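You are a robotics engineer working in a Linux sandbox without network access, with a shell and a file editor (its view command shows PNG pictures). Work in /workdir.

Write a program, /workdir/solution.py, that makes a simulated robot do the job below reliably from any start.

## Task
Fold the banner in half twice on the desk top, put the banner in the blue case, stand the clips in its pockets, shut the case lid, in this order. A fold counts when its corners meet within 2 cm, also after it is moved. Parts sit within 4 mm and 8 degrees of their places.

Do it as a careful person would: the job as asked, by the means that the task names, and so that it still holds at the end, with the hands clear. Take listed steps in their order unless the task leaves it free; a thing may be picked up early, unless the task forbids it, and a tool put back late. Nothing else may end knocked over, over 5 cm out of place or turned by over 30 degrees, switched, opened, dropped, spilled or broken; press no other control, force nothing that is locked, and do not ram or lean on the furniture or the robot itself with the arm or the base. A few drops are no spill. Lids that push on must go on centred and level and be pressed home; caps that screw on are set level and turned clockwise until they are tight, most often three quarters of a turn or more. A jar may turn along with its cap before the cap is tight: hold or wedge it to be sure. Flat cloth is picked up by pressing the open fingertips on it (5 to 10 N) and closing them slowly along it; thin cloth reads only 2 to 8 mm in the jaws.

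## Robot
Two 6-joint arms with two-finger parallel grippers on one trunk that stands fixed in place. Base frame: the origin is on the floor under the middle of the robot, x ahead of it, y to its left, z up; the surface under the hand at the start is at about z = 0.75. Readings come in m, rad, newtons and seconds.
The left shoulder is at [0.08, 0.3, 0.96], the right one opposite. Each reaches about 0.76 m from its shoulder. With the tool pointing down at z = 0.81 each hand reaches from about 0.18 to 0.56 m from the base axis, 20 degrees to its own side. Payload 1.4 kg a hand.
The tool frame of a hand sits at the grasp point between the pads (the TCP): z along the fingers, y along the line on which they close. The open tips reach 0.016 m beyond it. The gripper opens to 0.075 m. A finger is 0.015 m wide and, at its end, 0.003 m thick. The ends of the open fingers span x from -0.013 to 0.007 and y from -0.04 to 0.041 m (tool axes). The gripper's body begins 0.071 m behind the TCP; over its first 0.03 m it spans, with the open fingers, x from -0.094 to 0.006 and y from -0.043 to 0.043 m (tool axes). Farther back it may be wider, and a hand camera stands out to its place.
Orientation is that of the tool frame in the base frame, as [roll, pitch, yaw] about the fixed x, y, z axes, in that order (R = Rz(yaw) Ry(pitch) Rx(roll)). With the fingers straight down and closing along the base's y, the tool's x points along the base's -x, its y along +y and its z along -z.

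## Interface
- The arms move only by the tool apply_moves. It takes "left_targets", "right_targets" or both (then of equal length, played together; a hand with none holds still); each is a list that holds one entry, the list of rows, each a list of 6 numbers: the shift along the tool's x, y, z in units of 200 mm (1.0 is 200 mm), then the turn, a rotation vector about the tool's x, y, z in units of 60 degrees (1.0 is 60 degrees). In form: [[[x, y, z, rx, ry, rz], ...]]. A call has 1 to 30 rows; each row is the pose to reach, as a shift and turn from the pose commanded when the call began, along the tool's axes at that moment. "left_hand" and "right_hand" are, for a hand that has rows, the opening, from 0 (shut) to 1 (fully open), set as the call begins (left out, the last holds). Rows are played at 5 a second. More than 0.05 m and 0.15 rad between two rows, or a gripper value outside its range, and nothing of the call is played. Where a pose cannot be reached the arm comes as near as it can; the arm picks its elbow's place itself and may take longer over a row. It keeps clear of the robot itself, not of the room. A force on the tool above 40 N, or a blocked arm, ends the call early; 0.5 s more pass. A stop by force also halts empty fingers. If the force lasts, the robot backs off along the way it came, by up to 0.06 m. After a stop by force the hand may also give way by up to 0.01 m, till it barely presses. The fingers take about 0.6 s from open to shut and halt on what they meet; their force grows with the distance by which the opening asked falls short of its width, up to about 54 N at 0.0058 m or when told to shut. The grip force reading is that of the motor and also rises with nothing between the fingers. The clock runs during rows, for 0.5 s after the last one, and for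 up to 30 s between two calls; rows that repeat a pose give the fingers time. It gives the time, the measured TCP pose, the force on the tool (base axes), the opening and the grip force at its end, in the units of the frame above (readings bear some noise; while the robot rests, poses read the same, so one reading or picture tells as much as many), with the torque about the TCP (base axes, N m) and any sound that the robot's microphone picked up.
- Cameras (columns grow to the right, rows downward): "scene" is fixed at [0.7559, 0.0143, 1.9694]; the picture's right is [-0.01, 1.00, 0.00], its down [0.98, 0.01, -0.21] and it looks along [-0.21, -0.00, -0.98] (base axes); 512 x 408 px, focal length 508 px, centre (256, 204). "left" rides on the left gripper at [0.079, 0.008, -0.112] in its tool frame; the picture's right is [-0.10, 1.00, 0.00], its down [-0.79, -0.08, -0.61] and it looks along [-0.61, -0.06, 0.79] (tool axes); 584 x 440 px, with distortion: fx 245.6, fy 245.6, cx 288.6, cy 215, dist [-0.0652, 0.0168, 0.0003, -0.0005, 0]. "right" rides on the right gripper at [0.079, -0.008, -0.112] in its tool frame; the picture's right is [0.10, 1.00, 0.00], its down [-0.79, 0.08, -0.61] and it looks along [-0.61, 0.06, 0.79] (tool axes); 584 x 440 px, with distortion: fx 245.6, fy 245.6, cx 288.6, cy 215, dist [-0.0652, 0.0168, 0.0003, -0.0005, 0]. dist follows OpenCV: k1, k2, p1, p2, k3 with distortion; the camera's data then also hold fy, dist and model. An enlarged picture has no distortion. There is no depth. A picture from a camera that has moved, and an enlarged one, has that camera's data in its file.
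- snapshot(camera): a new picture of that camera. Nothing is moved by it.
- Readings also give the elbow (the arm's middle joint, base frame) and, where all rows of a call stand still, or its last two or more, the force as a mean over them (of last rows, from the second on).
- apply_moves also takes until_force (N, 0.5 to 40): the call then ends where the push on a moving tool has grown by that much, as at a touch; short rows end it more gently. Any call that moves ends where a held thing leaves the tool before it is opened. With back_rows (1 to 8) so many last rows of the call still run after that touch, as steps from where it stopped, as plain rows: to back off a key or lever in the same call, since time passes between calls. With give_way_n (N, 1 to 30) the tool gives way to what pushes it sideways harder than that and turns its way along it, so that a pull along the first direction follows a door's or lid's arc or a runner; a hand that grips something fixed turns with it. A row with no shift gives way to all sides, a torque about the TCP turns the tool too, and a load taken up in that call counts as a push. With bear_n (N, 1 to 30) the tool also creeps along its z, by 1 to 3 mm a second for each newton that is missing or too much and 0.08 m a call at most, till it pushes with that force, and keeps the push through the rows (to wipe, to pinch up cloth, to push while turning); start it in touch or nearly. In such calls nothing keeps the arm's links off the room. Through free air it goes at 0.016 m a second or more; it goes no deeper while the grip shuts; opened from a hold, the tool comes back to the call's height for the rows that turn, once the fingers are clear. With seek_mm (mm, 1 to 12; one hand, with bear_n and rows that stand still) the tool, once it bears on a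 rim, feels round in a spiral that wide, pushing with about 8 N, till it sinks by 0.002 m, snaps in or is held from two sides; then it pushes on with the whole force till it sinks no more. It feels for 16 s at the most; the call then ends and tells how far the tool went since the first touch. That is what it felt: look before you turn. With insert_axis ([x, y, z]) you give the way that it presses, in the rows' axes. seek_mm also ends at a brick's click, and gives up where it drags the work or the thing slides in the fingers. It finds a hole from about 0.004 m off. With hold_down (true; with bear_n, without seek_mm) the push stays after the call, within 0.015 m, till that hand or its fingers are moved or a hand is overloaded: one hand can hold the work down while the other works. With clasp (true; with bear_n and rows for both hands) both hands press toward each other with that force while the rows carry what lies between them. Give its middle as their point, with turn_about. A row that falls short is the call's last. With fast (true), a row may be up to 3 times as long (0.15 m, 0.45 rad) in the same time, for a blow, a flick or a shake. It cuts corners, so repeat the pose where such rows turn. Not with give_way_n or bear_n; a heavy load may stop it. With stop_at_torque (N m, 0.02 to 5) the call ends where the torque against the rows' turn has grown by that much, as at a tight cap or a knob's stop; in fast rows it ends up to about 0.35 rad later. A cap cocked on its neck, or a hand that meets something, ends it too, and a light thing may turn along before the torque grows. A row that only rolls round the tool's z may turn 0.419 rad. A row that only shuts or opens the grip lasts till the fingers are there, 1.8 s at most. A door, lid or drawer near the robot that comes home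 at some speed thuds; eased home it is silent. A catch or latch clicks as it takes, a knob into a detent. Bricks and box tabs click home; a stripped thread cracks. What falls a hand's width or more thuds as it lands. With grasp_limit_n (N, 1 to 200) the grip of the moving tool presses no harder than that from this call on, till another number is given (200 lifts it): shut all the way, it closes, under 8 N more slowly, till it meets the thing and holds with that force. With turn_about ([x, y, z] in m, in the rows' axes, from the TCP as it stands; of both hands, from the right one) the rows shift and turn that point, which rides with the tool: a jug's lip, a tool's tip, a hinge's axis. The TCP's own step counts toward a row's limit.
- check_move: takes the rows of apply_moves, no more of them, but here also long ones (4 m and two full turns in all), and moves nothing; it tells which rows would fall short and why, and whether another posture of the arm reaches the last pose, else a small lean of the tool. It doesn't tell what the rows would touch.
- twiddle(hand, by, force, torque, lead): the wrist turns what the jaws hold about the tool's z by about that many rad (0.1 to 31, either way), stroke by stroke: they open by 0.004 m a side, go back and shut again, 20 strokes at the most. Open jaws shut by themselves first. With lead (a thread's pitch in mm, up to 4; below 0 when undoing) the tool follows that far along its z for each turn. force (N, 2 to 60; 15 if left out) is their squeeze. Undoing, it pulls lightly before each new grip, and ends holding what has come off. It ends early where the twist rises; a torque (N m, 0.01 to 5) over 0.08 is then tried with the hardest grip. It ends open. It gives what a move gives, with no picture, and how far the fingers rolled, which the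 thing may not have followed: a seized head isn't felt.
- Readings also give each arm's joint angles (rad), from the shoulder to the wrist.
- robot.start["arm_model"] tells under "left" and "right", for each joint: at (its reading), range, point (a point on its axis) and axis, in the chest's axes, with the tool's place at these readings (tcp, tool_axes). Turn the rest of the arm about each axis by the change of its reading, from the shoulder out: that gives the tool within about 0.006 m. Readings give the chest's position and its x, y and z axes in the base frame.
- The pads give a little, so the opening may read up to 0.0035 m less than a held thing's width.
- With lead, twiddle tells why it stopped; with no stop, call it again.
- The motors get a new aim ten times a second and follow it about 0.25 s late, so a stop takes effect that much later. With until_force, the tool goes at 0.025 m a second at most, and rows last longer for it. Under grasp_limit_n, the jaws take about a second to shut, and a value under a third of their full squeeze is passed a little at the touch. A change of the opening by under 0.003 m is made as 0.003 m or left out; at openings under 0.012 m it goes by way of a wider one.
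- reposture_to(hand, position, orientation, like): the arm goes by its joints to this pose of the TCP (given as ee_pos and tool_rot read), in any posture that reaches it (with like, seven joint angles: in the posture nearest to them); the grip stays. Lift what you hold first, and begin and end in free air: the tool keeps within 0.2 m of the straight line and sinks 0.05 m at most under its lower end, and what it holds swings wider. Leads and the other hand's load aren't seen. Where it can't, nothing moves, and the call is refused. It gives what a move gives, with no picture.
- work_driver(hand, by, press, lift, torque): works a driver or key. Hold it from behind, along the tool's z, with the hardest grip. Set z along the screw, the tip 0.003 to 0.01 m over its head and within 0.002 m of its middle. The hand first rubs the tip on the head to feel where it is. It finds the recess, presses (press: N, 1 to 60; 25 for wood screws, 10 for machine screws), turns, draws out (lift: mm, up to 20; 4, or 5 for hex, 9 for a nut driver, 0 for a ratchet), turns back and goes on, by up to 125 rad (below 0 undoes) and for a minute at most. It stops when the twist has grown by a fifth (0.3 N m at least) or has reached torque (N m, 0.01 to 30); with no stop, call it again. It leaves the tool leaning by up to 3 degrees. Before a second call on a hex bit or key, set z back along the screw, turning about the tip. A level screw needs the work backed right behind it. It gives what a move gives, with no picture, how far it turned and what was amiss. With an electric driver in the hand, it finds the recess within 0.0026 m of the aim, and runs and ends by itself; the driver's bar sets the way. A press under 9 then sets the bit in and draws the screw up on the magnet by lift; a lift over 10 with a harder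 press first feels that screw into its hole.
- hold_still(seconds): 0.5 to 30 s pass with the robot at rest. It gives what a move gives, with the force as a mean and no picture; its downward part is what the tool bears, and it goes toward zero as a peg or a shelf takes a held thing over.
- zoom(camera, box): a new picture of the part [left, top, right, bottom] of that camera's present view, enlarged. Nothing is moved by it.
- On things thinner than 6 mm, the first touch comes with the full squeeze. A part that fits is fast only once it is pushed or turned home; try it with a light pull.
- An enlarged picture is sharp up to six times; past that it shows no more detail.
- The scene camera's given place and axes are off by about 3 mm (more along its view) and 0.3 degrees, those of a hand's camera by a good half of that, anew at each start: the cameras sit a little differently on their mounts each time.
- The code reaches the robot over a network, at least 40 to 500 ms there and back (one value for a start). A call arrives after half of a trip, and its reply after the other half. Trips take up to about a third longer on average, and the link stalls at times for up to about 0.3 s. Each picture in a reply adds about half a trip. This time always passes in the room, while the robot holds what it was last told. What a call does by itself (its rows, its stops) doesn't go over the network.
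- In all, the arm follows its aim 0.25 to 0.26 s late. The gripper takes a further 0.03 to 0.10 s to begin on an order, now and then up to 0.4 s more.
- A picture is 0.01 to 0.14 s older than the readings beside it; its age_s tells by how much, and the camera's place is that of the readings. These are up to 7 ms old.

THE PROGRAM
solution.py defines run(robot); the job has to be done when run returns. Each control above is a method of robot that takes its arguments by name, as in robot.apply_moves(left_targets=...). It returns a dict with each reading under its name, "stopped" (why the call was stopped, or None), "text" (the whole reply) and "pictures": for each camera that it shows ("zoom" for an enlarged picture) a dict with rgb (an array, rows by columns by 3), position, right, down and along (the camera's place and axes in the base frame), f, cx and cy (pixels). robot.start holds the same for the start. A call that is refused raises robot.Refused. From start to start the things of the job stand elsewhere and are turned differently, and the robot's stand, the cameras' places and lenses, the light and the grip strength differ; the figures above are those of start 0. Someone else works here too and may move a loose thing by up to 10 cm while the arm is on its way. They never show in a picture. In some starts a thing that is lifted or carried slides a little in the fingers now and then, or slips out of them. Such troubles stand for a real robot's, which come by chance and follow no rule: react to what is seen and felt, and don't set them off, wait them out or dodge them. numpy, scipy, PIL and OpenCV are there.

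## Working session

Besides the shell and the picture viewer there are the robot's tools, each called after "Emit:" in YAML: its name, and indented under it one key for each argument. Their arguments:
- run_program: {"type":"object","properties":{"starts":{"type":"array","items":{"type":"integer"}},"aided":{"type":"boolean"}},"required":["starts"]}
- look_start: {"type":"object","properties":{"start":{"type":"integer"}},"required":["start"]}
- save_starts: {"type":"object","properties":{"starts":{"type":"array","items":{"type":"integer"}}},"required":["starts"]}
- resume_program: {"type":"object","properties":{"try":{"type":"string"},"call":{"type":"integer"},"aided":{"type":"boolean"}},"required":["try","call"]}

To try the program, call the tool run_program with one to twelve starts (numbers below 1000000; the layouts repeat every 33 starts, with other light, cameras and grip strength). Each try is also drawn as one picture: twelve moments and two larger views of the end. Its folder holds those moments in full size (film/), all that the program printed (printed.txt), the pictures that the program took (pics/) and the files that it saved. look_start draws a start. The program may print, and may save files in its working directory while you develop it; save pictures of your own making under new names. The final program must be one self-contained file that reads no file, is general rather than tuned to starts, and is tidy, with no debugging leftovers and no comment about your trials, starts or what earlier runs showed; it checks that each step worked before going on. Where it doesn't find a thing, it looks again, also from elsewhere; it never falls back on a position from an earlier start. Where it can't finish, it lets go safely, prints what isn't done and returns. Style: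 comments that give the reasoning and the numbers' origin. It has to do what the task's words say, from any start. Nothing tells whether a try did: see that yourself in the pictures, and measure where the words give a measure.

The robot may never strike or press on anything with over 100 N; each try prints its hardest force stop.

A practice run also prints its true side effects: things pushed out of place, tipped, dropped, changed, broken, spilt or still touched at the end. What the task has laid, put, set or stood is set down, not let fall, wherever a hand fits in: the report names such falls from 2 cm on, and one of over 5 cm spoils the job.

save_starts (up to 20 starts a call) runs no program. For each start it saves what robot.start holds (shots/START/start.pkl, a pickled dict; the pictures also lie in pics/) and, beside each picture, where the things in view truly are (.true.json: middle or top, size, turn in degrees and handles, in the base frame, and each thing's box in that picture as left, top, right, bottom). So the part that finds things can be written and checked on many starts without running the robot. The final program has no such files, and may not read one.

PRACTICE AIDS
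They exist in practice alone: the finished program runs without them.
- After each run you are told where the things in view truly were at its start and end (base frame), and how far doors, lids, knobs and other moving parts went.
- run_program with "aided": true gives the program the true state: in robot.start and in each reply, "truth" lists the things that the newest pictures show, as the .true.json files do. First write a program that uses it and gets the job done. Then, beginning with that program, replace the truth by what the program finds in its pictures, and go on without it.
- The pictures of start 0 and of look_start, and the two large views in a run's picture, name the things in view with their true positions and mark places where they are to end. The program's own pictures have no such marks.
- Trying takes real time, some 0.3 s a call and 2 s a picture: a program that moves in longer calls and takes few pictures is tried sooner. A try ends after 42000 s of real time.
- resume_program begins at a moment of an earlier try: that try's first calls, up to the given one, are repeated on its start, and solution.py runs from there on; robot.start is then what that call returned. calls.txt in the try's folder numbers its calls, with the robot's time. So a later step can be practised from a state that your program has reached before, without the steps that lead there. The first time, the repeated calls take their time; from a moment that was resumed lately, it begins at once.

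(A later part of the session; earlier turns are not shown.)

```bash
cd /workdir && cat src/55_spread.py src/60_fold.py src/65_stow.py; diff old/src_0700/60_fold.py src/60_fold.py
```

```text
# ---------------------------------------------------------------------------------------------
# Spreading the banner out
# ---------------------------------------------------------------------------------------------

DIAGONAL = np.hypot(LONG, SHORT)
GRIP_INSET = 0.024  # a pinched corner is held about this far from both its edges


class Spreader(ClothHands):
    """Opens the heap out: by a corner, then by the diagonal, then by an edge.

    Each time the banner is hung and laid down again, the part that hung lowest lies nearest to the robot, and smooth.
    """

    def take_diagonal(self, view):
        """Hung by a corner, the banner's lowest point is the opposite one: lay that down and take it too."""
        arms = self.arms
        tips = sorted(view.tips or [view.tip_toward([-1, 0])], key=lambda tip: tip.angle - 5 * norm(tip.place - view.middle))
        choices = [(choice, tip) for tip in tips[:4] for choice in self.pinch_choices("left", tip)[:1]]
        if not choices:
            return self.fetch(view)
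        pinch, _ = min(choices, key=lambda c: 0.3 * c[0].cost + c[1].angle - 5 * norm(c[1].place - view.middle))
        if not self.pinch([pinch]):
            return False
        x, y = self.edge + 0.1, max(self.case.place[1] + 0.17, -0.15)
        path = [((pinch.tip.place + [x, y + 0.2]) / 2, 0.3), ((x, y), 0.52), ((x, y + 0.1), 0.43), ((x, y + 0.27), 0.28),
                ((x, y + 0.39), 0.19)]
        path = [fingertips_at("left", at(*station), tool(outward("left", station[0]))) for station in path]
        if arms.go("left", *path[:2], speed=0.3, wait=2) or not self.shake({"left": np.array([0.0, 0.05, -0.06])}):
            return False
        dbg_hung(self, 'single')
        if arms.go("left", *path[2:], speed=0.3) or not self.holds("left"):
            return False
        view = self.eyes.banner()
        dbg_view(view, self)
        if not view.found:
            return False
        return self.pinch_any(self.pinch_choices("right", view.tip_toward(unit(view.middle - path[-1][0][:2]) + [0, -1])))

    def pinch_any(self, choices):
        return bool(choices) and self.pinch(choices[:1])

    def fetch(self, view):
        """With no tip in the left hand's reach, draw the banner nearer by any part of it."""
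        for hand, toward in product(HANDS, ([-1, 0], [-1, 1], [-1, -1])):
            if self.pinch_any(self.pinch_choices(hand, view.tip_toward(toward))):
                point = fingertips(self.arms.aim[hand])
                self.arms.go(hand, fingertips_at(hand, point + [-0.05, 0, 0.2], tool(outward(hand, point))))
                break
        return False

    @staticmethod
    def upper_edges(view):
        """Laid by its diagonal the banner is two triangles, one on the other. The short and long edge of the upper one.

        Only the front is printed, so the upper triangle is the one whose apex looks like the part where both overlap.
        """
        left, right = view.tip_toward([0.3, 1]), view.tip_toward([0.3, -1])
        along = unit(left.place - right.place)
        toward, middle = across(along), (left.place + right.place) / 2
        front_on_top = view.printed([middle - 0.14 * along + 0.03 * toward, middle + 0.14 * along + 0.03 * toward,
                                     middle + 0.14 * toward]) > 0.04
        best, most = [], -np.inf
        for apex in view.tips:
            height, offset = (apex.place - middle) @ toward, (apex.place - middle) @ along
            if height > 0.1:
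                near, far = (left, right) if offset > 0 else (right, left)
                short = unit(near.place - apex.place)
                inward = across(short) * np.sign(across(short) @ (far.place - apex.place))
                front = view.printed([apex.place + a * short + b * inward for a, b in product((0.01, 0.09), (0.012, 0.05))]) > 0.06
                worth = 1.0 * (front == front_on_top) + 5 * height - abs(apex.angle - np.pi / 2)
                if worth > most:
                    edges = [(left, apex), (apex, right)]
                    best, most = edges if offset > 0 else edges[::-1], worth
        return best

    @staticmethod
    def clean_edge(view, lane, length):
        """The trailing edge's two corners if they are square, that far apart and joined by a straight outline, or None."""
        left, right = (view.tip_toward(side * lane.left - lane.ahead) for side in (1, -1))
        along = unit(left.place - right.place)
        corners = [view.corner(Tip.square(tip.place, -across(along) - side * along), 0.015) for tip, side in ((left, 1), (right, -1))]
        if None in corners:
            return None
        bends = np.abs((view.stretch(corners[0].index, corners[1].index) - corners[0].place) @ across(along)).max()
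        off = norm(corners[0].place - corners[1].place) - length
        log('edge', mm(corners[0].place), mm(corners[1].place), 'off', mm(off), 'bends', mm(bends), 'missing', mm([c.missing for c in corners]))
        return corners if -0.02 < off < 0.012 and bends < 0.015 and max(corner.missing for corner in corners) < 0.008 else None

    def take(self, edges):
        """Pinch the first of these pairs of tips that the hands can reach. Returns whether both hold."""
        for tips in edges:
            pair = self.pair_of(*(self.pinch_choices(hand, tip, layers=2) for hand, tip in zip(HANDS, tips)))
            if pair:
                return self.pinch(pair)
        return False

    def hang_and_lay(self, least):
        """Hang the banner taut, shake it and lay it out. Returns the lane and the length of what was held, or None.

        least is the shortest that this can be.
        """
        arms = self.arms
        slant = bearing(arms.aim["left"][0] - arms.aim["right"][0]) - np.pi / 2
        # Hands that point nearly along their arms take least room; a twisted grip does no harm at this stage.
        axes = {hand: tool(np.clip(wrap(yaw_of(arms.aim[hand][1]) - slant) + 0.4 * SIDE[hand], -0.7, 0.7) - 0.4 * SIDE[hand])
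                for hand in HANDS}
        drops = {SHORT: LONG - GRIP_INSET, LONG: SHORT - GRIP_INSET, DIAGONAL: LONG * SHORT / DIAGONAL}
        grasp = Grasp(axes, min(self.span() - 0.01, least - 0.09), drops[least])
        lane = self.lanes(least, 0.06, 0.2)[0]
        if not self.hang(grasp, lane):
            return None
        grasp.span = max(grasp.span, least - 0.14)
        # The arms are soft: where the hands no longer follow, the cloth is taut.
        while grasp.span < DIAGONAL + 0.02 and self.span() > grasp.span - 0.016 - 0.2 * (grasp.span <= least - 0.14):
            grasp.span += 0.025
            if not self.carry([grasp.poses(lane, -HANG_BACK, grasp.drop + 0.06)], 0.1):
                return None
        grasp.span = self.span() - 0.005
        held = min(drops, key=lambda length: abs(length - 2 * GRIP_INSET - grasp.span))
        log('taut', mm(grasp.span), 'held', held)
        grasp.drop, far = drops[held], 0.22
        stations = grasp.stations(far) + [(far, 0.012)]
        lane = self.lane_for(grasp, self.lanes(grasp.span + 2 * GRIP_INSET, 0.04 if held == DIAGONAL else 0.07, far), stations[-2:])
        if not (self.carry([grasp.poses(lane, -HANG_BACK, grasp.drop + 0.07)]) and self.shake_out(lane)):
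            return None
        dbg_hung(self, 'shaken')
        return (lane, held) if self.carry([grasp.poses(lane, *station) for station in stations], 0.17) else None

    def spread(self, rounds, make_room):
        """Returns the two near corners once a short side lies smooth there with the print upward, or None."""
        laid, repeats = None, 0
        for _ in range(rounds):
            if laid is None:
                make_room()
            view = self.look()
            lane, held = laid or (None, None)
            edges = []
            if held == DIAGONAL:
                edges, repeats = self.upper_edges(view), 0
            elif held and view.area > 0.055 and repeats < 3:
                corners = self.clean_edge(view, lane, held)
                if corners and held == SHORT and view.striped_edge(corners[0].place, corners[1].place):
                    return corners
                near = [view.tip_toward(side * lane.left - lane.ahead) for side in (1, -1)]
                far = [view.tip_toward(side * lane.left + lane.ahead) for side in (1, -1)]
                edges = [near] if held == SHORT else [(far[0], near[0]), (near[1], far[1])]
                repeats += corners is None
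            log('ROUND', 'edge' if edges else 'diagonal', held)
            holding = self.take(edges) if edges else self.take_diagonal(view)
            laid = self.hang_and_lay(SHORT if edges else DIAGONAL) if holding else None
            self.let_go()
        return None
# ---------------------------------------------------------------------------------------------
# Folding
# ---------------------------------------------------------------------------------------------


class Folder(Spreader):
    """Each fold: take an end by its corners, hang the banner, lay its lower half down, and bring the end back onto it."""

    def grasp_for(self, pinches, length, lane, free):
        """The grasp that keeps the pinches' yaw on the cloth, leaning apart or with the free hand turned as room requires."""
        left, right = pinches
        slant = bearing(left.anchor - right.anchor) - np.pi / 2
        span = norm(left.anchor - right.anchor) - 0.002
        drop = length - np.mean([(p.anchor - p.tip.place) @ heading(slant) for p in pinches])
        twists = [0, -0.4, 0.4, -0.8, 0.8, -1.2, 1.2] if free else [0]
        best, most = None, -np.inf
        for twist, *leans in sorted(product(twists, *[(0, 0.2, 0.35, 0.5)] * 2), key=lambda way: abs(way[0]) + 2 * (way[1] + way[2])):
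            grasp = Grasp({p.hand: tool(p.yaw - slant + twist * (p.hand == free), lean) for p, lean in zip(pinches, leans)}, span, drop)
            room = min(between_arms(grasp.poses(lane, *station)) for station in (grasp.stations(0.18)[0], (0.18, drop - 0.19), (0.03, 0.01)))
            if room > most:
                best, most = grasp, room
            if room > 0.015:
                break
        log('grasp', {h: (round(np.degrees(yaw_of(best.axes[h]))), round(float(np.arccos(-best.axes[h][2, 2])), 2)) for h in HANDS}, mm(most), 'span', mm(span), 'drop', mm(drop))
        return best

    def fold(self, tips, length, layers, lead):
        """Fold the banner by the end with these tips. Returns the lane and the lower corners as last seen, or None.

        The lead hand's corner is laid most exactly. After the first fold, the other hand holds no corner, only the fold.
        """
        width, half = norm(tips[0].place - tips[1].place), length / 2
        free = OTHER[lead] if layers > 1 else None
        far = half - 0.015
        # The next step needs the left hand at the strip's right end, or the right one between packet and case.
        lanes = self.lanes(width, 0.07, far, apart=0.06) if free else self.lanes(width, 0.07, far, (GRIP_INSET, GRIP_INSET - width / 2))
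        turning = wrap(lanes[0].slant + np.pi / 2 - bearing(tips[0].place - tips[1].place))
        pinches = self.pair_of(*(
            self.pinch_choices(hand, tip, 1.2 if hand == free else 0.5, layers=layers,
                               later=(lanes[0].point(0.03, SIDE[hand] * width / 2), turning)) for hand, tip in zip(HANDS, tips)))
        if pinches is None or not self.pinch(pinches, flat=True):
            return None
        # Where the hands hold the cloth, from the lead hand's corner, in the axes of the held end.
        end = Lane(pinches[HANDS.index(lead)].tip.place, bearing(pinches[0].tip.place - pinches[1].tip.place) - np.pi / 2)
        anchors = {p.hand: ((p.anchor - end.origin) @ end.ahead, (p.anchor - end.origin) @ end.left) for p in pinches}
        grasp = self.grasp_for(pinches, length, lanes[0], free)
        stations = grasp.stations(far)[:3] + [(far, grasp.drop - half - 0.005), (0.62 * half, 0.55 * half), (0.075, 0.055)]
        lane = self.lane_for(grasp, lanes, stations[3:] + [(0.02, 0.005)])
        log('lane', mm(lane.origin), round(lane.slant, 2), 'anchors', {h: mm(a) for h, a in anchors.items()})
        if not self.hang(grasp, lane):
            return None
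        for attempt in range(3):
            if attempt and not (self.carry([grasp.poses(lane, 0.1, 0.6 * grasp.drop), grasp.poses(lane, -HANG_BACK, grasp.drop + 0.07)])
                                and self.shake_out(lane)):
                return None
            self.arms.grip(dict.fromkeys(HANDS, 0.0))
            dbg_hung(self, 'hang')
            if not self.carry([grasp.poses(lane, *station) for station in stations], [0.15] * 4 + [0.12] * 2):
                return None
            corners = self.lower_corners(grasp, lane, width, layers, free)
            if corners:
                break
        else:
            self.carry([grasp.poses(lane, 0.1, 0.015)])
            return None
        slant = lane.slant if free else bearing(corners["left"] - corners["right"]) - np.pi / 2
        end = Lane(corners[lead], slant)

        def over(short, height):
            places = {hand: end.point(ahead + short, left - 0.002 * SIDE[hand] * (hand != lead)) for hand, (ahead, left) in anchors.items()}
            return {hand: fingertips_at(hand, at(places[hand], height), yawed(slant) @ grasp.axes[hand]) for hand in HANDS}

        if not self.carry([over(0.012, 0.028), over(0, 0.006 + 2 * layers * LAYER)], 0.06):
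            return None
        self.arms.settle(HANDS, 0.0025, 2)
        dbg_release(self, 'down')
        self.arms.grip(dict.fromkeys(HANDS, 0.065))
        self.arms.follow({hand: [within_reach(hand, raised(self.arms.aim[hand], 0.05))] for hand in HANDS}, 0.1)
        dbg_release(self, 'open')
        return Lane(end.point(0, -SIDE[lead] * width / 2), slant), corners

    def lower_corners(self, grasp, lane, width, layers, free):
        """The trailing edge's corners as the hands' cameras see them, or None if one is tucked under or isn't found."""
        corners = {}
        for ahead in (0.075, 0.05, 0.1):
            if ahead != 0.075 and not self.carry([grasp.poses(lane, ahead, 0.055)], 0.1):
                return None
            for hand in HANDS:
                if hand != free and hand not in corners:
                    expected = Tip.square(lane.point(0, SIDE[hand] * width / 2), lane.ahead - SIDE[hand] * lane.left)
                    corner = self.eyes.corner(hand, expected, 0.06, layers * LAYER)
                    if corner and corner.missing > 0.009:
                        return None
                    if corner:
                        corners[hand] = corner.place
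            if len(corners) == (1 if free else 2):
                return corners if free or abs(norm(corners["left"] - corners["right"]) - SHORT) < 0.015 else None
        return None

    def fold_once(self, corners):
        """Short side onto short side. Returns the tips of the strip's right end if the corners meet, else None."""
        folded = self.fold(corners, LONG, 1, "right")
        self.let_go()
        if folded is None:
            return None
        (lane, lower), view = folded, self.look()
        upper = view.striped_edge(lower["left"], lower["right"])
        dbg_fold(self, 1)
        if not upper:
            return None
        misses = [top - lower[hand] for hand, top in zip(HANDS, upper)]
        # Once the strip hangs from its right end, a sideways miss there skews the fold and shows at the other end.
        misses.append(misses[1] + 2 * SHORT / LONG * (misses[1] @ lane.left) * lane.ahead)
        log('FOLD1 seen', mm(misses))
        if max(map(norm, misses)) > 0.04:
            return None
        far = view.tip_toward(lane.ahead - lane.left)
        ends = [view.corner(Tip.square(place, ahead * lane.ahead + lane.left), 0.03) for place, ahead in ((lower["right"], 1), (far.place, -1))]
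        log('ends', [e and mm(e.place) for e in ends])
        return None if None in ends else ends

    def fold_again(self, tips):
        """The strip's right end onto its left one. Returns whether the corners meet."""
        folded = self.fold(tips, SHORT, 2, "left")
        self.let_go()
        if folded is None:
            return False
        (lane, lower), view = folded, self.look()
        upper = view.striped_edge(lower["left"] + (SHORT / 2 - 0.01) * lane.ahead, lower["left"])
        log('FOLD2 seen', upper and mm(upper[1] - lower["left"]))
        dbg_fold(self, 2)
        return view.area < 0.045
# ---------------------------------------------------------------------------------------------
# Putting the banner in the case
# ---------------------------------------------------------------------------------------------

BAY_X = (DIVIDER_X[1] + CASE_INSIDE) / 2  # the middle of the banner's part of the case


class Stower(Folder):
    """Takes the packet by the first fold, far from the corners, and draws it over the case's wall."""

    def stow(self):
        view = self.look()
        self.locate_case()
        arms, case = self.arms, self.case
        box = cv2.boxPoints(cv2.minAreaRect(view.line.astype(np.float32))).astype(float)
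        box = box[np.argsort(box[:, 1])]
        side, length = box[:2].mean(0), norm(box[2:].mean(0) - box[:2].mean(0))
        inward = unit(box[2:].mean(0) - side)
        tip = Tip.square(side - 0.003 * inward, inward)
        slant = bearing(inward) - np.pi / 2
        # Fingers swung outward keep the wrist away from the lid.
        pinches = [Pinch("right", tip, slant, tilt, 0.07, 4 * LAYER) for tilt in np.arange(0.2, 0.8, 0.1)]
        pinch = next((p for p in pinches if joint_room("right", *p.pose(-0.015, shut=1)) > 0.08), None)
        log('STOW', mm(side), mm(length), round(slant, 2), pinch and pinch.tilt, pinch and mm(case.clearance("right", pinch.pose(0))))
        if pinch is None or not self.pinch([pinch]):
            return False
        dbg_hung(self, 'lifted')
        behind = length - (pinch.anchor - side) @ inward
        rest = length / 2 - behind

        def station(y, height, lean=0.2):
            axes = yawed(case.yaw) @ turn([lean, 0, 0]) @ tool(0, 0.25)
            return fingertips_at("right", case.point([BAY_X, y, height]), axes)

        start = case.local(at(pinch.anchor, 0))[1]
        if self.variant:
            path = [station(max(start - 0.02, 0.2), 0.1), station(max(start - 0.02, 0.17), behind + 0.07, 0), station(0.115, behind + 0.06, 0),
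                    station(0.105, behind + 0.01, 0), station(0.06, behind - 0.03), station(rest + 0.02, 0.05)]
        else:
            path = [station(max(start - 0.04, 0.19), 0.08), station(0.14, 0.095), station(0.08, 0.09), station(0.02, 0.065), station(rest - 0.01, 0.055)]
        for part in (path[:3], path[3:]):
            if arms.go("right", *part, speed=0.1, wait=1) or not self.holds("right"):
                return False
            dbg_hung(self, 'over'); self.eyes.from_hand("right")
        arms.go("right", station(rest, CASE_FLOOR + 0.012), speed=0.05)
        dbg_release(self, 'down')
        arms.play({"right": [station(rest - 0.012 * step, CASE_FLOOR + 0.014, 0.1) for step in (1, 2)]}, {"right": 0.06})
        arms.go("right", within_reach("right", raised(arms.aim["right"], 0.08)), speed=0.1)
        dbg_release(self, 'open')
        self.park()
        return self.stowed()

    def stowed(self):
        """Whether the banner lies within the walls and clear of the pockets."""
        eyes = self.eyes
        self.locate_case()
        low, high = self.case.place - 0.2, self.case.place + [0.2, 0.3]
        view = BannerView(eyes.desk(low, high), low, high, 0.015)
        dbg_view(view, self)
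        if not view.found:
            return False
        local = self.case.local(np.column_stack([view.line, np.zeros(len(view.line))]))
        log('STOWED x', mm([local[:, 0].min(), local[:, 0].max()]), 'y', mm([local[:, 1].min(), local[:, 1].max()]))
        dbg_fold(self, 3)
        return local[:, 0].min() > DIVIDER_X[0] - 0.003 and np.abs(local[:, :2]).max() < CASE_HALF
35c35,36
<         lanes = self.lanes(width, 0.07, far, None if free else (GRIP_INSET, width / 2 - GRIP_INSET))
---
>         # The next step needs the left hand at the strip's right end, or the right one between packet and case.
>         lanes = self.lanes(width, 0.07, far, apart=0.06) if free else self.lanes(width, 0.07, far, (GRIP_INSET, GRIP_INSET - width / 2))
100,101c101,102
<         """Short side onto short side. Returns the tips of the strip's left end if the corners meet, else None."""
<         folded = self.fold(corners, LONG, 1, "left")
---
>         """Short side onto short side. Returns the tips of the strip's right end if the corners meet, else None."""
>         folded = self.fold(corners, LONG, 1, "right")
106c107,108
<         upper = view.found and view.striped_edge(lower["left"], lower["right"])
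---
>         upper = view.striped_edge(lower["left"], lower["right"])
>         dbg_fold(self, 1)
110,111c112,113
<         # Once the strip hangs from its left end, a sideways miss there skews the fold and shows at the other end.
<         misses.append(misses[0] - 2 * SHORT / LONG * (misses[0] @ lane.left) * lane.ahead)
---
>         # Once the strip hangs from its right end, a sideways miss there skews the fold and shows at the other end.
>         misses.append(misses[1] + 2 * SHORT / LONG * (misses[1] @ lane.left) * lane.ahead)
113,114c115
<         dbg_fold(self, 1)
<         if max(map(norm, misses)) > 0.03:
---
>         if max(map(norm, misses)) > 0.04:
116,117c117,119
<         far = view.tip_toward(lane.left + lane.ahead)
<         ends = [view.corner(Tip.square(place, ahead * lane.ahead - lane.left), 0.03) for place, ahead in ((far.place, -1), (lower["left"], 1))]
---
>         far = view.tip_toward(lane.ahead - lane.left)
>         ends = [view.corner(Tip.square(place, ahead * lane.ahead + lane.left), 0.03) for place, ahead in ((lower["right"], 1), (far.place, -1))]
>         log('ends', [e and mm(e.place) for e in ends])
121,122c123,124
<         """The strip's left end onto its right one. Returns the packet's lane if its corners meet, else None."""
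<         folded = self.fold(tips, SHORT, 2, "right")
---
>         """The strip's right end onto its left one. Returns whether the corners meet."""
>         folded = self.fold(tips, SHORT, 2, "left")
125c127
<             return None
---
>             return False
127,128c129,130
<         upper = view.found and view.striped_edge(lower["right"], lower["right"] + (SHORT / 2 - 0.01) * lane.ahead)
<         log('FOLD2 seen', upper and mm(upper[0] - lower["right"]))
---
>         upper = view.striped_edge(lower["left"] + (SHORT / 2 - 0.01) * lane.ahead, lower["left"])
>         log('FOLD2 seen', upper and mm(upper[1] - lower["left"]))
130c132
<         return lane if upper and norm(upper[0] - lower["right"]) < 0.03 else None
---
>         return view.area < 0.045
```

```bash
cd /workdir && cat src/70_clips.py src/80_lid.py dev/e14.py
```

```text
# ---------------------------------------------------------------------------------------------
# The clips
# ---------------------------------------------------------------------------------------------

CLIP_GRIP_HEIGHT = 0.016  # of the fingertips over the clip's foot: they stay above the pockets' frame
CLIP_HOVER = 0.045  # from here the hand camera sees all of the clip past the fingers
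CLIP_PACE = 0.25  # a clip that slips out at this speed is too slow to topple
# A pocket leaves 1.2 mm a side and the arm hits a place to about 2 mm, so the clip goes in leaning, one corner first.
POCKET_LEAN, POCKET_ENTRY = 0.14, 0.0035


class Hold:
    """A way for a hand to hold a clip: the hand's yaw and tilt, and the clip's yaw against the hand's."""

    def __init__(self, hand, yaw, tilt, twist, opening):
        self.hand, self.yaw, self.tilt, self.twist, self.opening = hand, yaw, tilt, twist, opening
        self.high = 0.0  # how much higher than planned the fingers took it

    def pose(self, place, yaw, rise=0.0):
        """The hand's pose when the held clip stands at a place. Tilted fingers reach a little past its middle."""
        axes = tool(yaw, self.tilt)
        past, lower = (0.006 * self.tilt, 0.004) if self.tilt else (-0.003, 0.0)
        return at(place + past * heading(yaw), CLIP_GRIP_HEIGHT - lower + rise) - TIP * axes[:, 2], axes


class PocketView:
    """A pocket and the held clip as one picture shows both, so that the errors of arm and camera drop out.

    The seat is the shift of the clip's foot from the TCP and its turn, in the tool's axes.
    """

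    def __init__(self, floor, axes, seat, hand_pose):
        self.floor, self.axes, self.seat = floor, axes, seat
        self.off = (hand_pose[0] + hand_pose[1] @ seat[:3] - floor) @ axes

    def pose(self, yaw, shift, height, lean=(0, 0)):
        """The hand's pose with the clip's foot this far from the pocket's floor, and its top leaning that way."""
        axes = self.axes @ turn(np.append(across(lean), 0)) @ tool(yaw) @ turn(-self.seat[3:])
        return self.floor + self.axes @ np.append(shift, height) - axes @ self.seat[:3], axes


class ClipHands(Crew):
    """Picks clips up, moves them about the desk and stands them in the pockets."""

    def __init__(self, arms, eyes):
        super().__init__(arms, eyes)
        self.others, self.outline = [], np.zeros((0, 2))  # the clips and the banner that a hand has to keep off

    def survey(self, count):
        """The clips on the desk; if the scene camera shows fewer than so many, the hands' cameras look too."""
        self.park()
        clips = self.eyes.clips()
        for camera in self.other_views() if len(clips) < count else ():
            clips += [new for new in self.eyes.clips(camera)
                      if new.match > 0.6 and all(norm(new.place - clip.place) > 0.035 for clip in clips)]
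            if len(clips) >= count:
                break
        return clips

    def room(self, hand, pose, opening):
        """How far fingers, gripper and camera stay from the case and from what lies on the desk, taken as 35 mm high."""
        fingers = [[x, side * (opening / 2 + 0.006), 0.008, 0.007] for side in (-1, 1) for x in (-0.008, 0.003)]
        spheres = np.vstack([fingers, HAND_SPHERES[[0, 1, 2, 3, 8, 9]]])
        middles = pose[0] + spheres[:, :3] @ pose[1].T
        things = np.vstack([self.outline] + [other.solid().edges()[0][:, :2] for other in self.others])
        level = np.linalg.norm(middles[:, None, :2] - things, axis=-1).min(1, initial=1)
        gaps = np.hypot(level, np.maximum(middles[:, 2] - DESK_Z - 0.035, 0)) - spheres[:, 3]
        return min(gaps.min(), self.case.clearance(hand, pose), off_trunk(hand, pose))

    def hold_for(self, hand, clip, then=None):
        """The best way to take a clip, with which the hand can also stand it at the place then; None if there is none.

        The right hand takes it as the pockets need it: upright and across its width.
        """
        out, best, least = outward(hand, clip.place), None, np.inf
        ways = product(range(4), (0, -0.25, 0.25, -0.5, 0.5), np.arange(0, 0.91, 0.1))
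        for quarter, off, tilt in ways if hand == "left" else product((0, 2), [0], [0]):
            yaw = out + wrap(clip.yaw + quarter * np.pi / 2 + off - out)
            cost = 1.2 * (quarter % 2) + 4 * abs(off) + 2 * tilt + 0.3 * abs(yaw - out)
            if cost > least or abs(yaw - out) > MOST_TWIST:
                continue
            width = 2 * (CLIP_HALF[0] * abs(np.sin(yaw - clip.yaw)) + CLIP_HALF[1] * abs(np.cos(yaw - clip.yaw)))
            hold = Hold(hand, yaw, tilt, quarter * np.pi / 2, width + (0.01 if clip.foot > 0 else 0.018))
            poses = [hold.pose(clip.place, yaw)] + ([] if then is None else [hold.pose(then, outward(hand, then))])
            if min(joint_room(hand, *pose) for pose in poses) > 0.05:
                cost += 200 * max(0.0, 0.008 - self.room(hand, poses[0], hold.opening))
                if cost < least:
                    best, least = hold, cost
        return best

    def sight(self, hand, clip):
        """The clip nearest to an expected one as the hand's camera shows it, or None."""
        camera = self.eyes.from_hand(hand)
        patches = [patch for patch in orange_patches(camera) if norm(patch[0] - clip.place) < 0.15]
        if not patches:
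            return None
        seen = fit_clip(camera, *min(patches, key=lambda patch: norm(patch[0] - clip.place)), clip.foot, 0.005)
        log('sight', hand[0], mm(seen.place - clip.place), round(np.degrees(seen.yaw)), 'foot', mm(seen.foot), round(seen.match, 2))
        return seen if seen.match > 0.45 else None

    def pick(self, hand, clip, then=None):
        """Returns the hold, or None if the clip wasn't got. It may have been moved meanwhile, so the hand looks first."""
        arms = self.arms
        for _ in range(3):
            self.others = [other for other in self.others if norm(other.place - clip.place) > 0.022]
            hold = self.hold_for(hand, clip, then)
            if hold is None:
                return None
            self.travel({hand: within_reach(hand, hold.pose(clip.place, hold.yaw, CLIP_HOVER))}, {hand: hold.opening}, wait=1)
            seen = self.sight(hand, clip)
            if seen is None:
                return None
            turned = wrap(seen.yaw - clip.yaw, np.pi)
            if norm(seen.place - clip.place) < 0.02 and abs(turned) < 0.25:
                break
            clip = Clip(*seen.place, seen.yaw, clip.foot)
        else:
            return None
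        hold.yaw += turned
        arms.go(hand, within_reach(hand, hold.pose(seen.place, hold.yaw, seen.foot + 0.025)), speed=0.1, wait=1)
        lag = (arms.aim[hand][0] - arms.pose(hand)[0])[:2]
        arms.go(hand, hold.pose(seen.place + lag, hold.yaw, seen.foot), speed=0.06)
        log('pick', hand[0], mm(seen.place), 'yaw', round(np.degrees(hold.yaw)), 'tilt', round(hold.tilt, 1), 'twist', round(hold.twist, 1), 'off', mm(arms.pose(hand)[0] - hold.pose(seen.place, hold.yaw, seen.foot)[0]))
        arms.grip({hand: 0.0}, grasp_limit_n=30)
        hold.high = arms.pose(hand)[0][2] - hold.pose(seen.place, hold.yaw, seen.foot)[0][2]
        log('gap', arms.gap(hand))
        if self.has_clip(hand):
            return hold
        arms.grip({hand: hold.opening})
        return None

    def has_clip(self, hand):
        return 0.019 < self.arms.gap(hand) < 0.05

    def put(self, hold, place, yaw):
        """Stand the held clip on the desk, with the hand at the given yaw. Returns whether it came along."""
        arms, hand = self.arms, hold.hand
        if self.travel({hand: within_reach(hand, hold.pose(place, yaw, 0.02))}, height=0.09, pace=CLIP_PACE):
            arms.grip({hand: 0.0})
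        if not self.has_clip(hand):
            return False
        # Aiming a little into the desk, the soft arm makes sure that the clip stands before the fingers open.
        arms.go(hand, within_reach(hand, hold.pose(place, yaw, 0.012)), hold.pose(place, yaw, hold.high - 0.005), speed=[0.15, 0.05])
        log('put', hand[0], mm(place), 'off', mm(arms.pose(hand)[0] - hold.pose(place, yaw, hold.high)[0]), arms.state[hand + '_force'])
        arms.grip({hand: hold.opening})
        arms.go(hand, within_reach(hand, hold.pose(place, yaw, 0.04)), speed=0.12)
        return True

    def clear_lane(self):
        """Move the clips that stand where the banner has to be spread into a row at the desk top's left end."""
        side, moved = self.eyes.first_case.place[1], False
        for _ in range(8):
            clips = self.survey(len(POCKET_YS))
            self.outline = self.eyes.banner().line[::5]
            inside = [clip for clip in clips if clip.place[1] < side + 0.72
                      and (clip.place[0] < self.edge + 0.4 or np.linalg.norm(self.outline - clip.place, axis=1).min(initial=1) < 0.05)]
            if not inside:
                break
            clip = max(inside, key=lambda clip: clip.place[1] - clip.place[0])
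            self.others = [other for other in clips if other is not clip]
            spots = [np.array([self.edge + x, side + y]) for y in (0.785, 0.86) for x in np.arange(0.045, 0.34, 0.01)]
            spot = next(spot for spot in spots if all(norm(spot - other.place) > 0.068 for other in self.others))
            hold = self.pick("left", clip, spot)
            if hold:
                self.put(hold, spot, outward("left", spot))
            moved = True
        self.outline = self.outline[:0]
        return moved

    def set_out(self, hold):
        """Stand the held clip where the right hand can take it upright. Returns it, or None if it was lost."""
        best, least = None, np.inf
        for x, y in product(np.arange(0.05, 0.3, 0.02), np.arange(0.21, 0.6, 0.02)):
            place = np.array([self.edge + x, self.case.place[1] + y])
            cost = max(norm(place - ARM_ROOT["right"]) - 0.42, 0) * 20 + norm(place - ARM_ROOT[hold.hand])
            if cost < least and all(norm(place - other.place) > 0.085 for other in self.others):
                # Its length is to point toward the right arm, as far as the hand's yaw allows.
                out = outward(hold.hand, place)
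                yaw = out + np.clip(wrap(outward("right", place) + hold.twist - out, np.pi), hold.tilt - 1.3, 1.3 - hold.tilt)
                pose = hold.pose(place, yaw)
                if joint_room(hold.hand, *pose) > 0.1 and self.room(hold.hand, pose, hold.opening) > 0.01:
                    best, least = (place, yaw), cost
        return Clip(*best[0], best[1] - hold.twist) if self.put(hold, *best) else None

    def view_pocket(self, pocket, seat):
        """What the right hand's camera shows of a pocket and the held clip, or None."""
        camera, (point, axes) = self.eyes.from_hand("right"), self.arms.pose("right")
        case = self.eyes.case_from("right", camera)
        if case is None:
            return None
        screen = CASE_BODY.placed(*case).as_screen()
        seat, _, match = fit_edges(lambda v: (CLIP.placed(point + axes @ v[:3], axes @ turn(v[3:]) @ POINTING_DOWN) + screen, camera),
                                   seat, [0.003, 0.002, 0.002, 0.01, 0.04, 0.01], orangeness(camera.rgb), (14, 7, 4, 3), camera.hidden)
        view = PocketView(case[0] + case[1] @ [POCKET_X, pocket, CASE_FLOOR], case[1], seat, (point, axes))
        log('  seat', (seat[:3] * 1000).round(1), np.degrees(seat[3:]).round(1), round(match, 2), 'off', (view.off * 1000).round(1))
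        dbg_pocket(self, pocket)
        return view if match > 0.35 else None

    def insert(self, hold, pocket, yaw):
        """Stand the clip that the right hand holds in a pocket; yaw is the hand's against the case. Returns whether it is in."""
        arms = self.arms
        seat = np.array([-0.003, 0, TIP + CLIP_GRIP_HEIGHT + hold.high, 0, 0, 0])
        above = self.case.point([POCKET_X, pocket, seat[2] + CASE_RIM + 0.012]), tool(self.case.yaw + yaw)
        if self.travel({"right": above}, height=0.095, wait=1, pace=CLIP_PACE):
            return False
        view = self.view_pocket(pocket, seat)
        # Leaning away from the case's near wall and toward its middle keeps the fingers off the walls.
        way = np.array([1.0, -np.sign(pocket)])
        lean, entry = POCKET_LEAN * way, -POCKET_ENTRY * way
        for attempt in range(4):
            if view is None:
                return False
            if attempt:
                arms.go("right", view.pose(yaw, view.off[:2], 0.028), speed=0.06)
            arms.go("right", view.pose(yaw, entry * [0, 1], 0.03, lean), view.pose(yaw, entry, 0.02, lean), speed=0.05, wait=1)
            view = self.view_pocket(pocket, view.seat)
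            if view is None:
                return False
            lag = (arms.aim["right"][0] - arms.pose("right")[0])[:2]
            # The low corner dips in; sliding on, it meets the pocket's two walls, and the clip's far edges clear the frame.
            steps = [(entry, 0.012, lean), (entry, 0.003, lean), (entry * [-1.3, 1], 0.001, lean), (entry * [-0.9, -1.3], -0.001, lean),
                     (entry * -0.4, -0.005, 0.3 * lean), (0 * entry, -0.007, 0 * lean)]
            for step in dbg_steps(self, pocket, steps):
                arms.go("right", *[view.pose(yaw, shift + lag, *rest) for shift, *rest in step], speed=0.02)
            view = self.view_pocket(pocket, view.seat)
            if view and view.off[2] < 0.0035:
                arms.go("right", view.pose(yaw, view.off[:2], 0), speed=0.03)
                arms.grip({"right": 0.031})
                arms.go("right", raised(arms.aim["right"], 0.05), speed=0.08)
                return True
        return False

    def stands_in(self, clip, pocket):
        off = self.case.local(at(clip.place, 0))[:2] - [POCKET_X, pocket]
        return np.abs(off).max() < 0.0035 and abs(wrap(clip.yaw - self.case.yaw - np.pi / 2, np.pi)) < 0.12 and clip.match > 0.6

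    def stand_clips(self):
        """Each clip goes from the left hand over the desk to the right one, which alone reaches all pockets."""
        for _ in range(12):
            self.park()
            self.locate_case()
            inside = self.eyes.clips_at_case()
            # The hand faces the way that its wrist turns most easily, and has the filled pockets behind it.
            side = 1 if outward("right", self.case.point([POCKET_X, 0, 0])) > self.case.yaw else -1
            empty = [pocket for pocket in POCKET_YS[::side] if not any(self.stands_in(clip, pocket) for clip in inside)]
            if not empty:
                return
            astray = [clip for clip in inside if not any(self.stands_in(clip, pocket) for pocket in POCKET_YS)]
            self.others = astray or self.survey(len(empty))
            if not self.others:
                raise Trouble("a clip is not to be seen")
            clip = min(self.others, key=lambda clip: norm(clip.place - ARM_ROOT["right"]))
            if not astray and norm(clip.place - ARM_ROOT["right"]) > 0.46:
                hold = self.pick("left", min(self.others, key=lambda clip: norm(clip.place - ARM_ROOT["left"])))
                clip = hold and self.set_out(hold)
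                self.park()
            hold = clip and self.pick("right", clip)
            if hold and not self.insert(hold, empty[0], side * np.pi / 2) and self.has_clip("right"):
                self.set_out(hold)
        raise Trouble("not all clips would go into the pockets")
# ---------------------------------------------------------------------------------------------
# The lid
# ---------------------------------------------------------------------------------------------

TAB_GRIP = 0.273  # from the hinge; the fingertips, 12 mm past this, then miss the lid's edge as the tab swings round
MOST_PRESS = 36  # newtons, just under the arm's own force stop


class LidHand(Crew):
    """Takes the tab by its sides, so that it can pivot between the pads, and eases the lid down."""

    def on_tab(self, angle, shift, back=0.0):
        """The right hand's pose with the ends of its pads on the tab, drawn back along the fingers by so much."""
        tab = Case(*self.case.place, self.case.yaw, angle).on_lid(TAB_GRIP) + shift
        for tilt in np.arange(0.7 * min(angle, 1.0), 1.5, 0.02):
            axes = tool(self.case.yaw, tilt)
            point = tab - axes @ [-0.003, 0, 0.004]
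            if joint_room("right", point, axes) > 0.12:
                break
        return point - back * axes[:, 2], axes

    def lower(self):
        arms, case = self.arms, self.case
        self.travel({"right": self.on_tab(case.lid, 0, 0.07)}, {"right": FULL_GAP}, wait=1)
        seen, tab = self.eyes.case_from("right", self.eyes.from_hand("right")), case.on_lid(TAB_GRIP)
        shift = seen[0] + seen[1] @ case.local(tab) - tab if seen else np.zeros(3)
        arms.go("right", self.on_tab(case.lid, shift), speed=0.08, wait=1)
        arms.settle(["right"], 0.002, 2)
        dbg_lid(self, 'at tab', shift)
        arms.grip({"right": 0.0}, grasp_limit_n=25)
        if arms.gap("right") > TAB_HALF:
            path = [self.on_tab(share * case.lid + 0.04, share * shift) for share in np.linspace(1, 0, 19)[1:]]
            arms.go("right", *path, speed=[0.13] * 16 + [0.08] * 2)
        dbg_lid(self, 'down', shift)
        arms.grip({"right": FULL_GAP})
        point, axes = arms.aim["right"]
        arms.go("right", within_reach("right", (point - 0.05 * axes[:, 2], axes)), speed=0.12)

    def press(self):
        """Press the lid home, within the case's outline so that the case doesn't tip. Returns whether the catch clicked."""
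        arms, clicks = self.arms, self.arms.clicks
        spot, axes = self.case.point([0.013 - CASE_HALF, 0, HINGE[2] + 0.002 + TIP]), tool(self.case.yaw)
        self.travel({"right": (spot + UP * 0.04, axes)}, {"right": 0.0}, wait=2)
        for depth in np.arange(0, 0.1, 0.008):
            stopped = arms.go("right", (spot - UP * depth, axes), speed=0.03)
            log('lid press', mm(depth), mm(arms.pose("right")[0] - spot), arms.state['right_force'], arms.clicks)
            if stopped or arms.clicks > clicks or arms.state["right_force"][2] > MOST_PRESS - 5:
                break
        arms.go("right", (spot + UP * 0.05, axes), speed=0.1)
        return arms.clicks > clicks

    def look_at_lid(self):
        self.park()
        guesses = [Case(*self.case.place, self.case.yaw, np.radians(angle)) for angle in (0, 75, 90, 105)]
        if not (self.eyes.check_case(*guesses) or self.eyes.check_case(*guesses)):
            self.locate_case()

    def shut_lid(self):
        for _ in range(4):
            clicks = self.arms.clicks
            if self.case.lid > 0.5:
                self.lower()
                self.look_at_lid()
            if self.case.lid < 0.5:
                clicked = self.arms.clicks > clicks or self.press()
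                self.look_at_lid()
                if clicked or abs(self.case.lid) < 0.02:
                    return
        raise Trouble("the lid would not shut")
def main(robot):
    n=which(robot); a,e=begin(robot)
    clips,cloth,lid=ClipHands(a,e),Stower(a,e),LidHand(a,e)
    cloth.variant=n%2; clips.stepwise=n%3==0
    ok=False
    for attempt in range(2):
        corners=cloth.spread(6-2*attempt,clips.clear_lane)
        if not corners: break
        checkpoint('flat',a,e,corners)
        tips=cloth.fold_once(corners)
        if tips and cloth.fold_again(tips):
            ok=cloth.stow(); log('STOW RESULT',ok); break
        if a.state['time']>330: break
    cloth.let_go()
    if ok or n%2==0:
        checkpoint('clips',a,e)
        if not ok: clips.outline=e.banner().line[::5]
        clips.stand_clips(); tclips(robot); checkpoint('lid',a,e)
        lid.shut_lid(); log('DONE')
```

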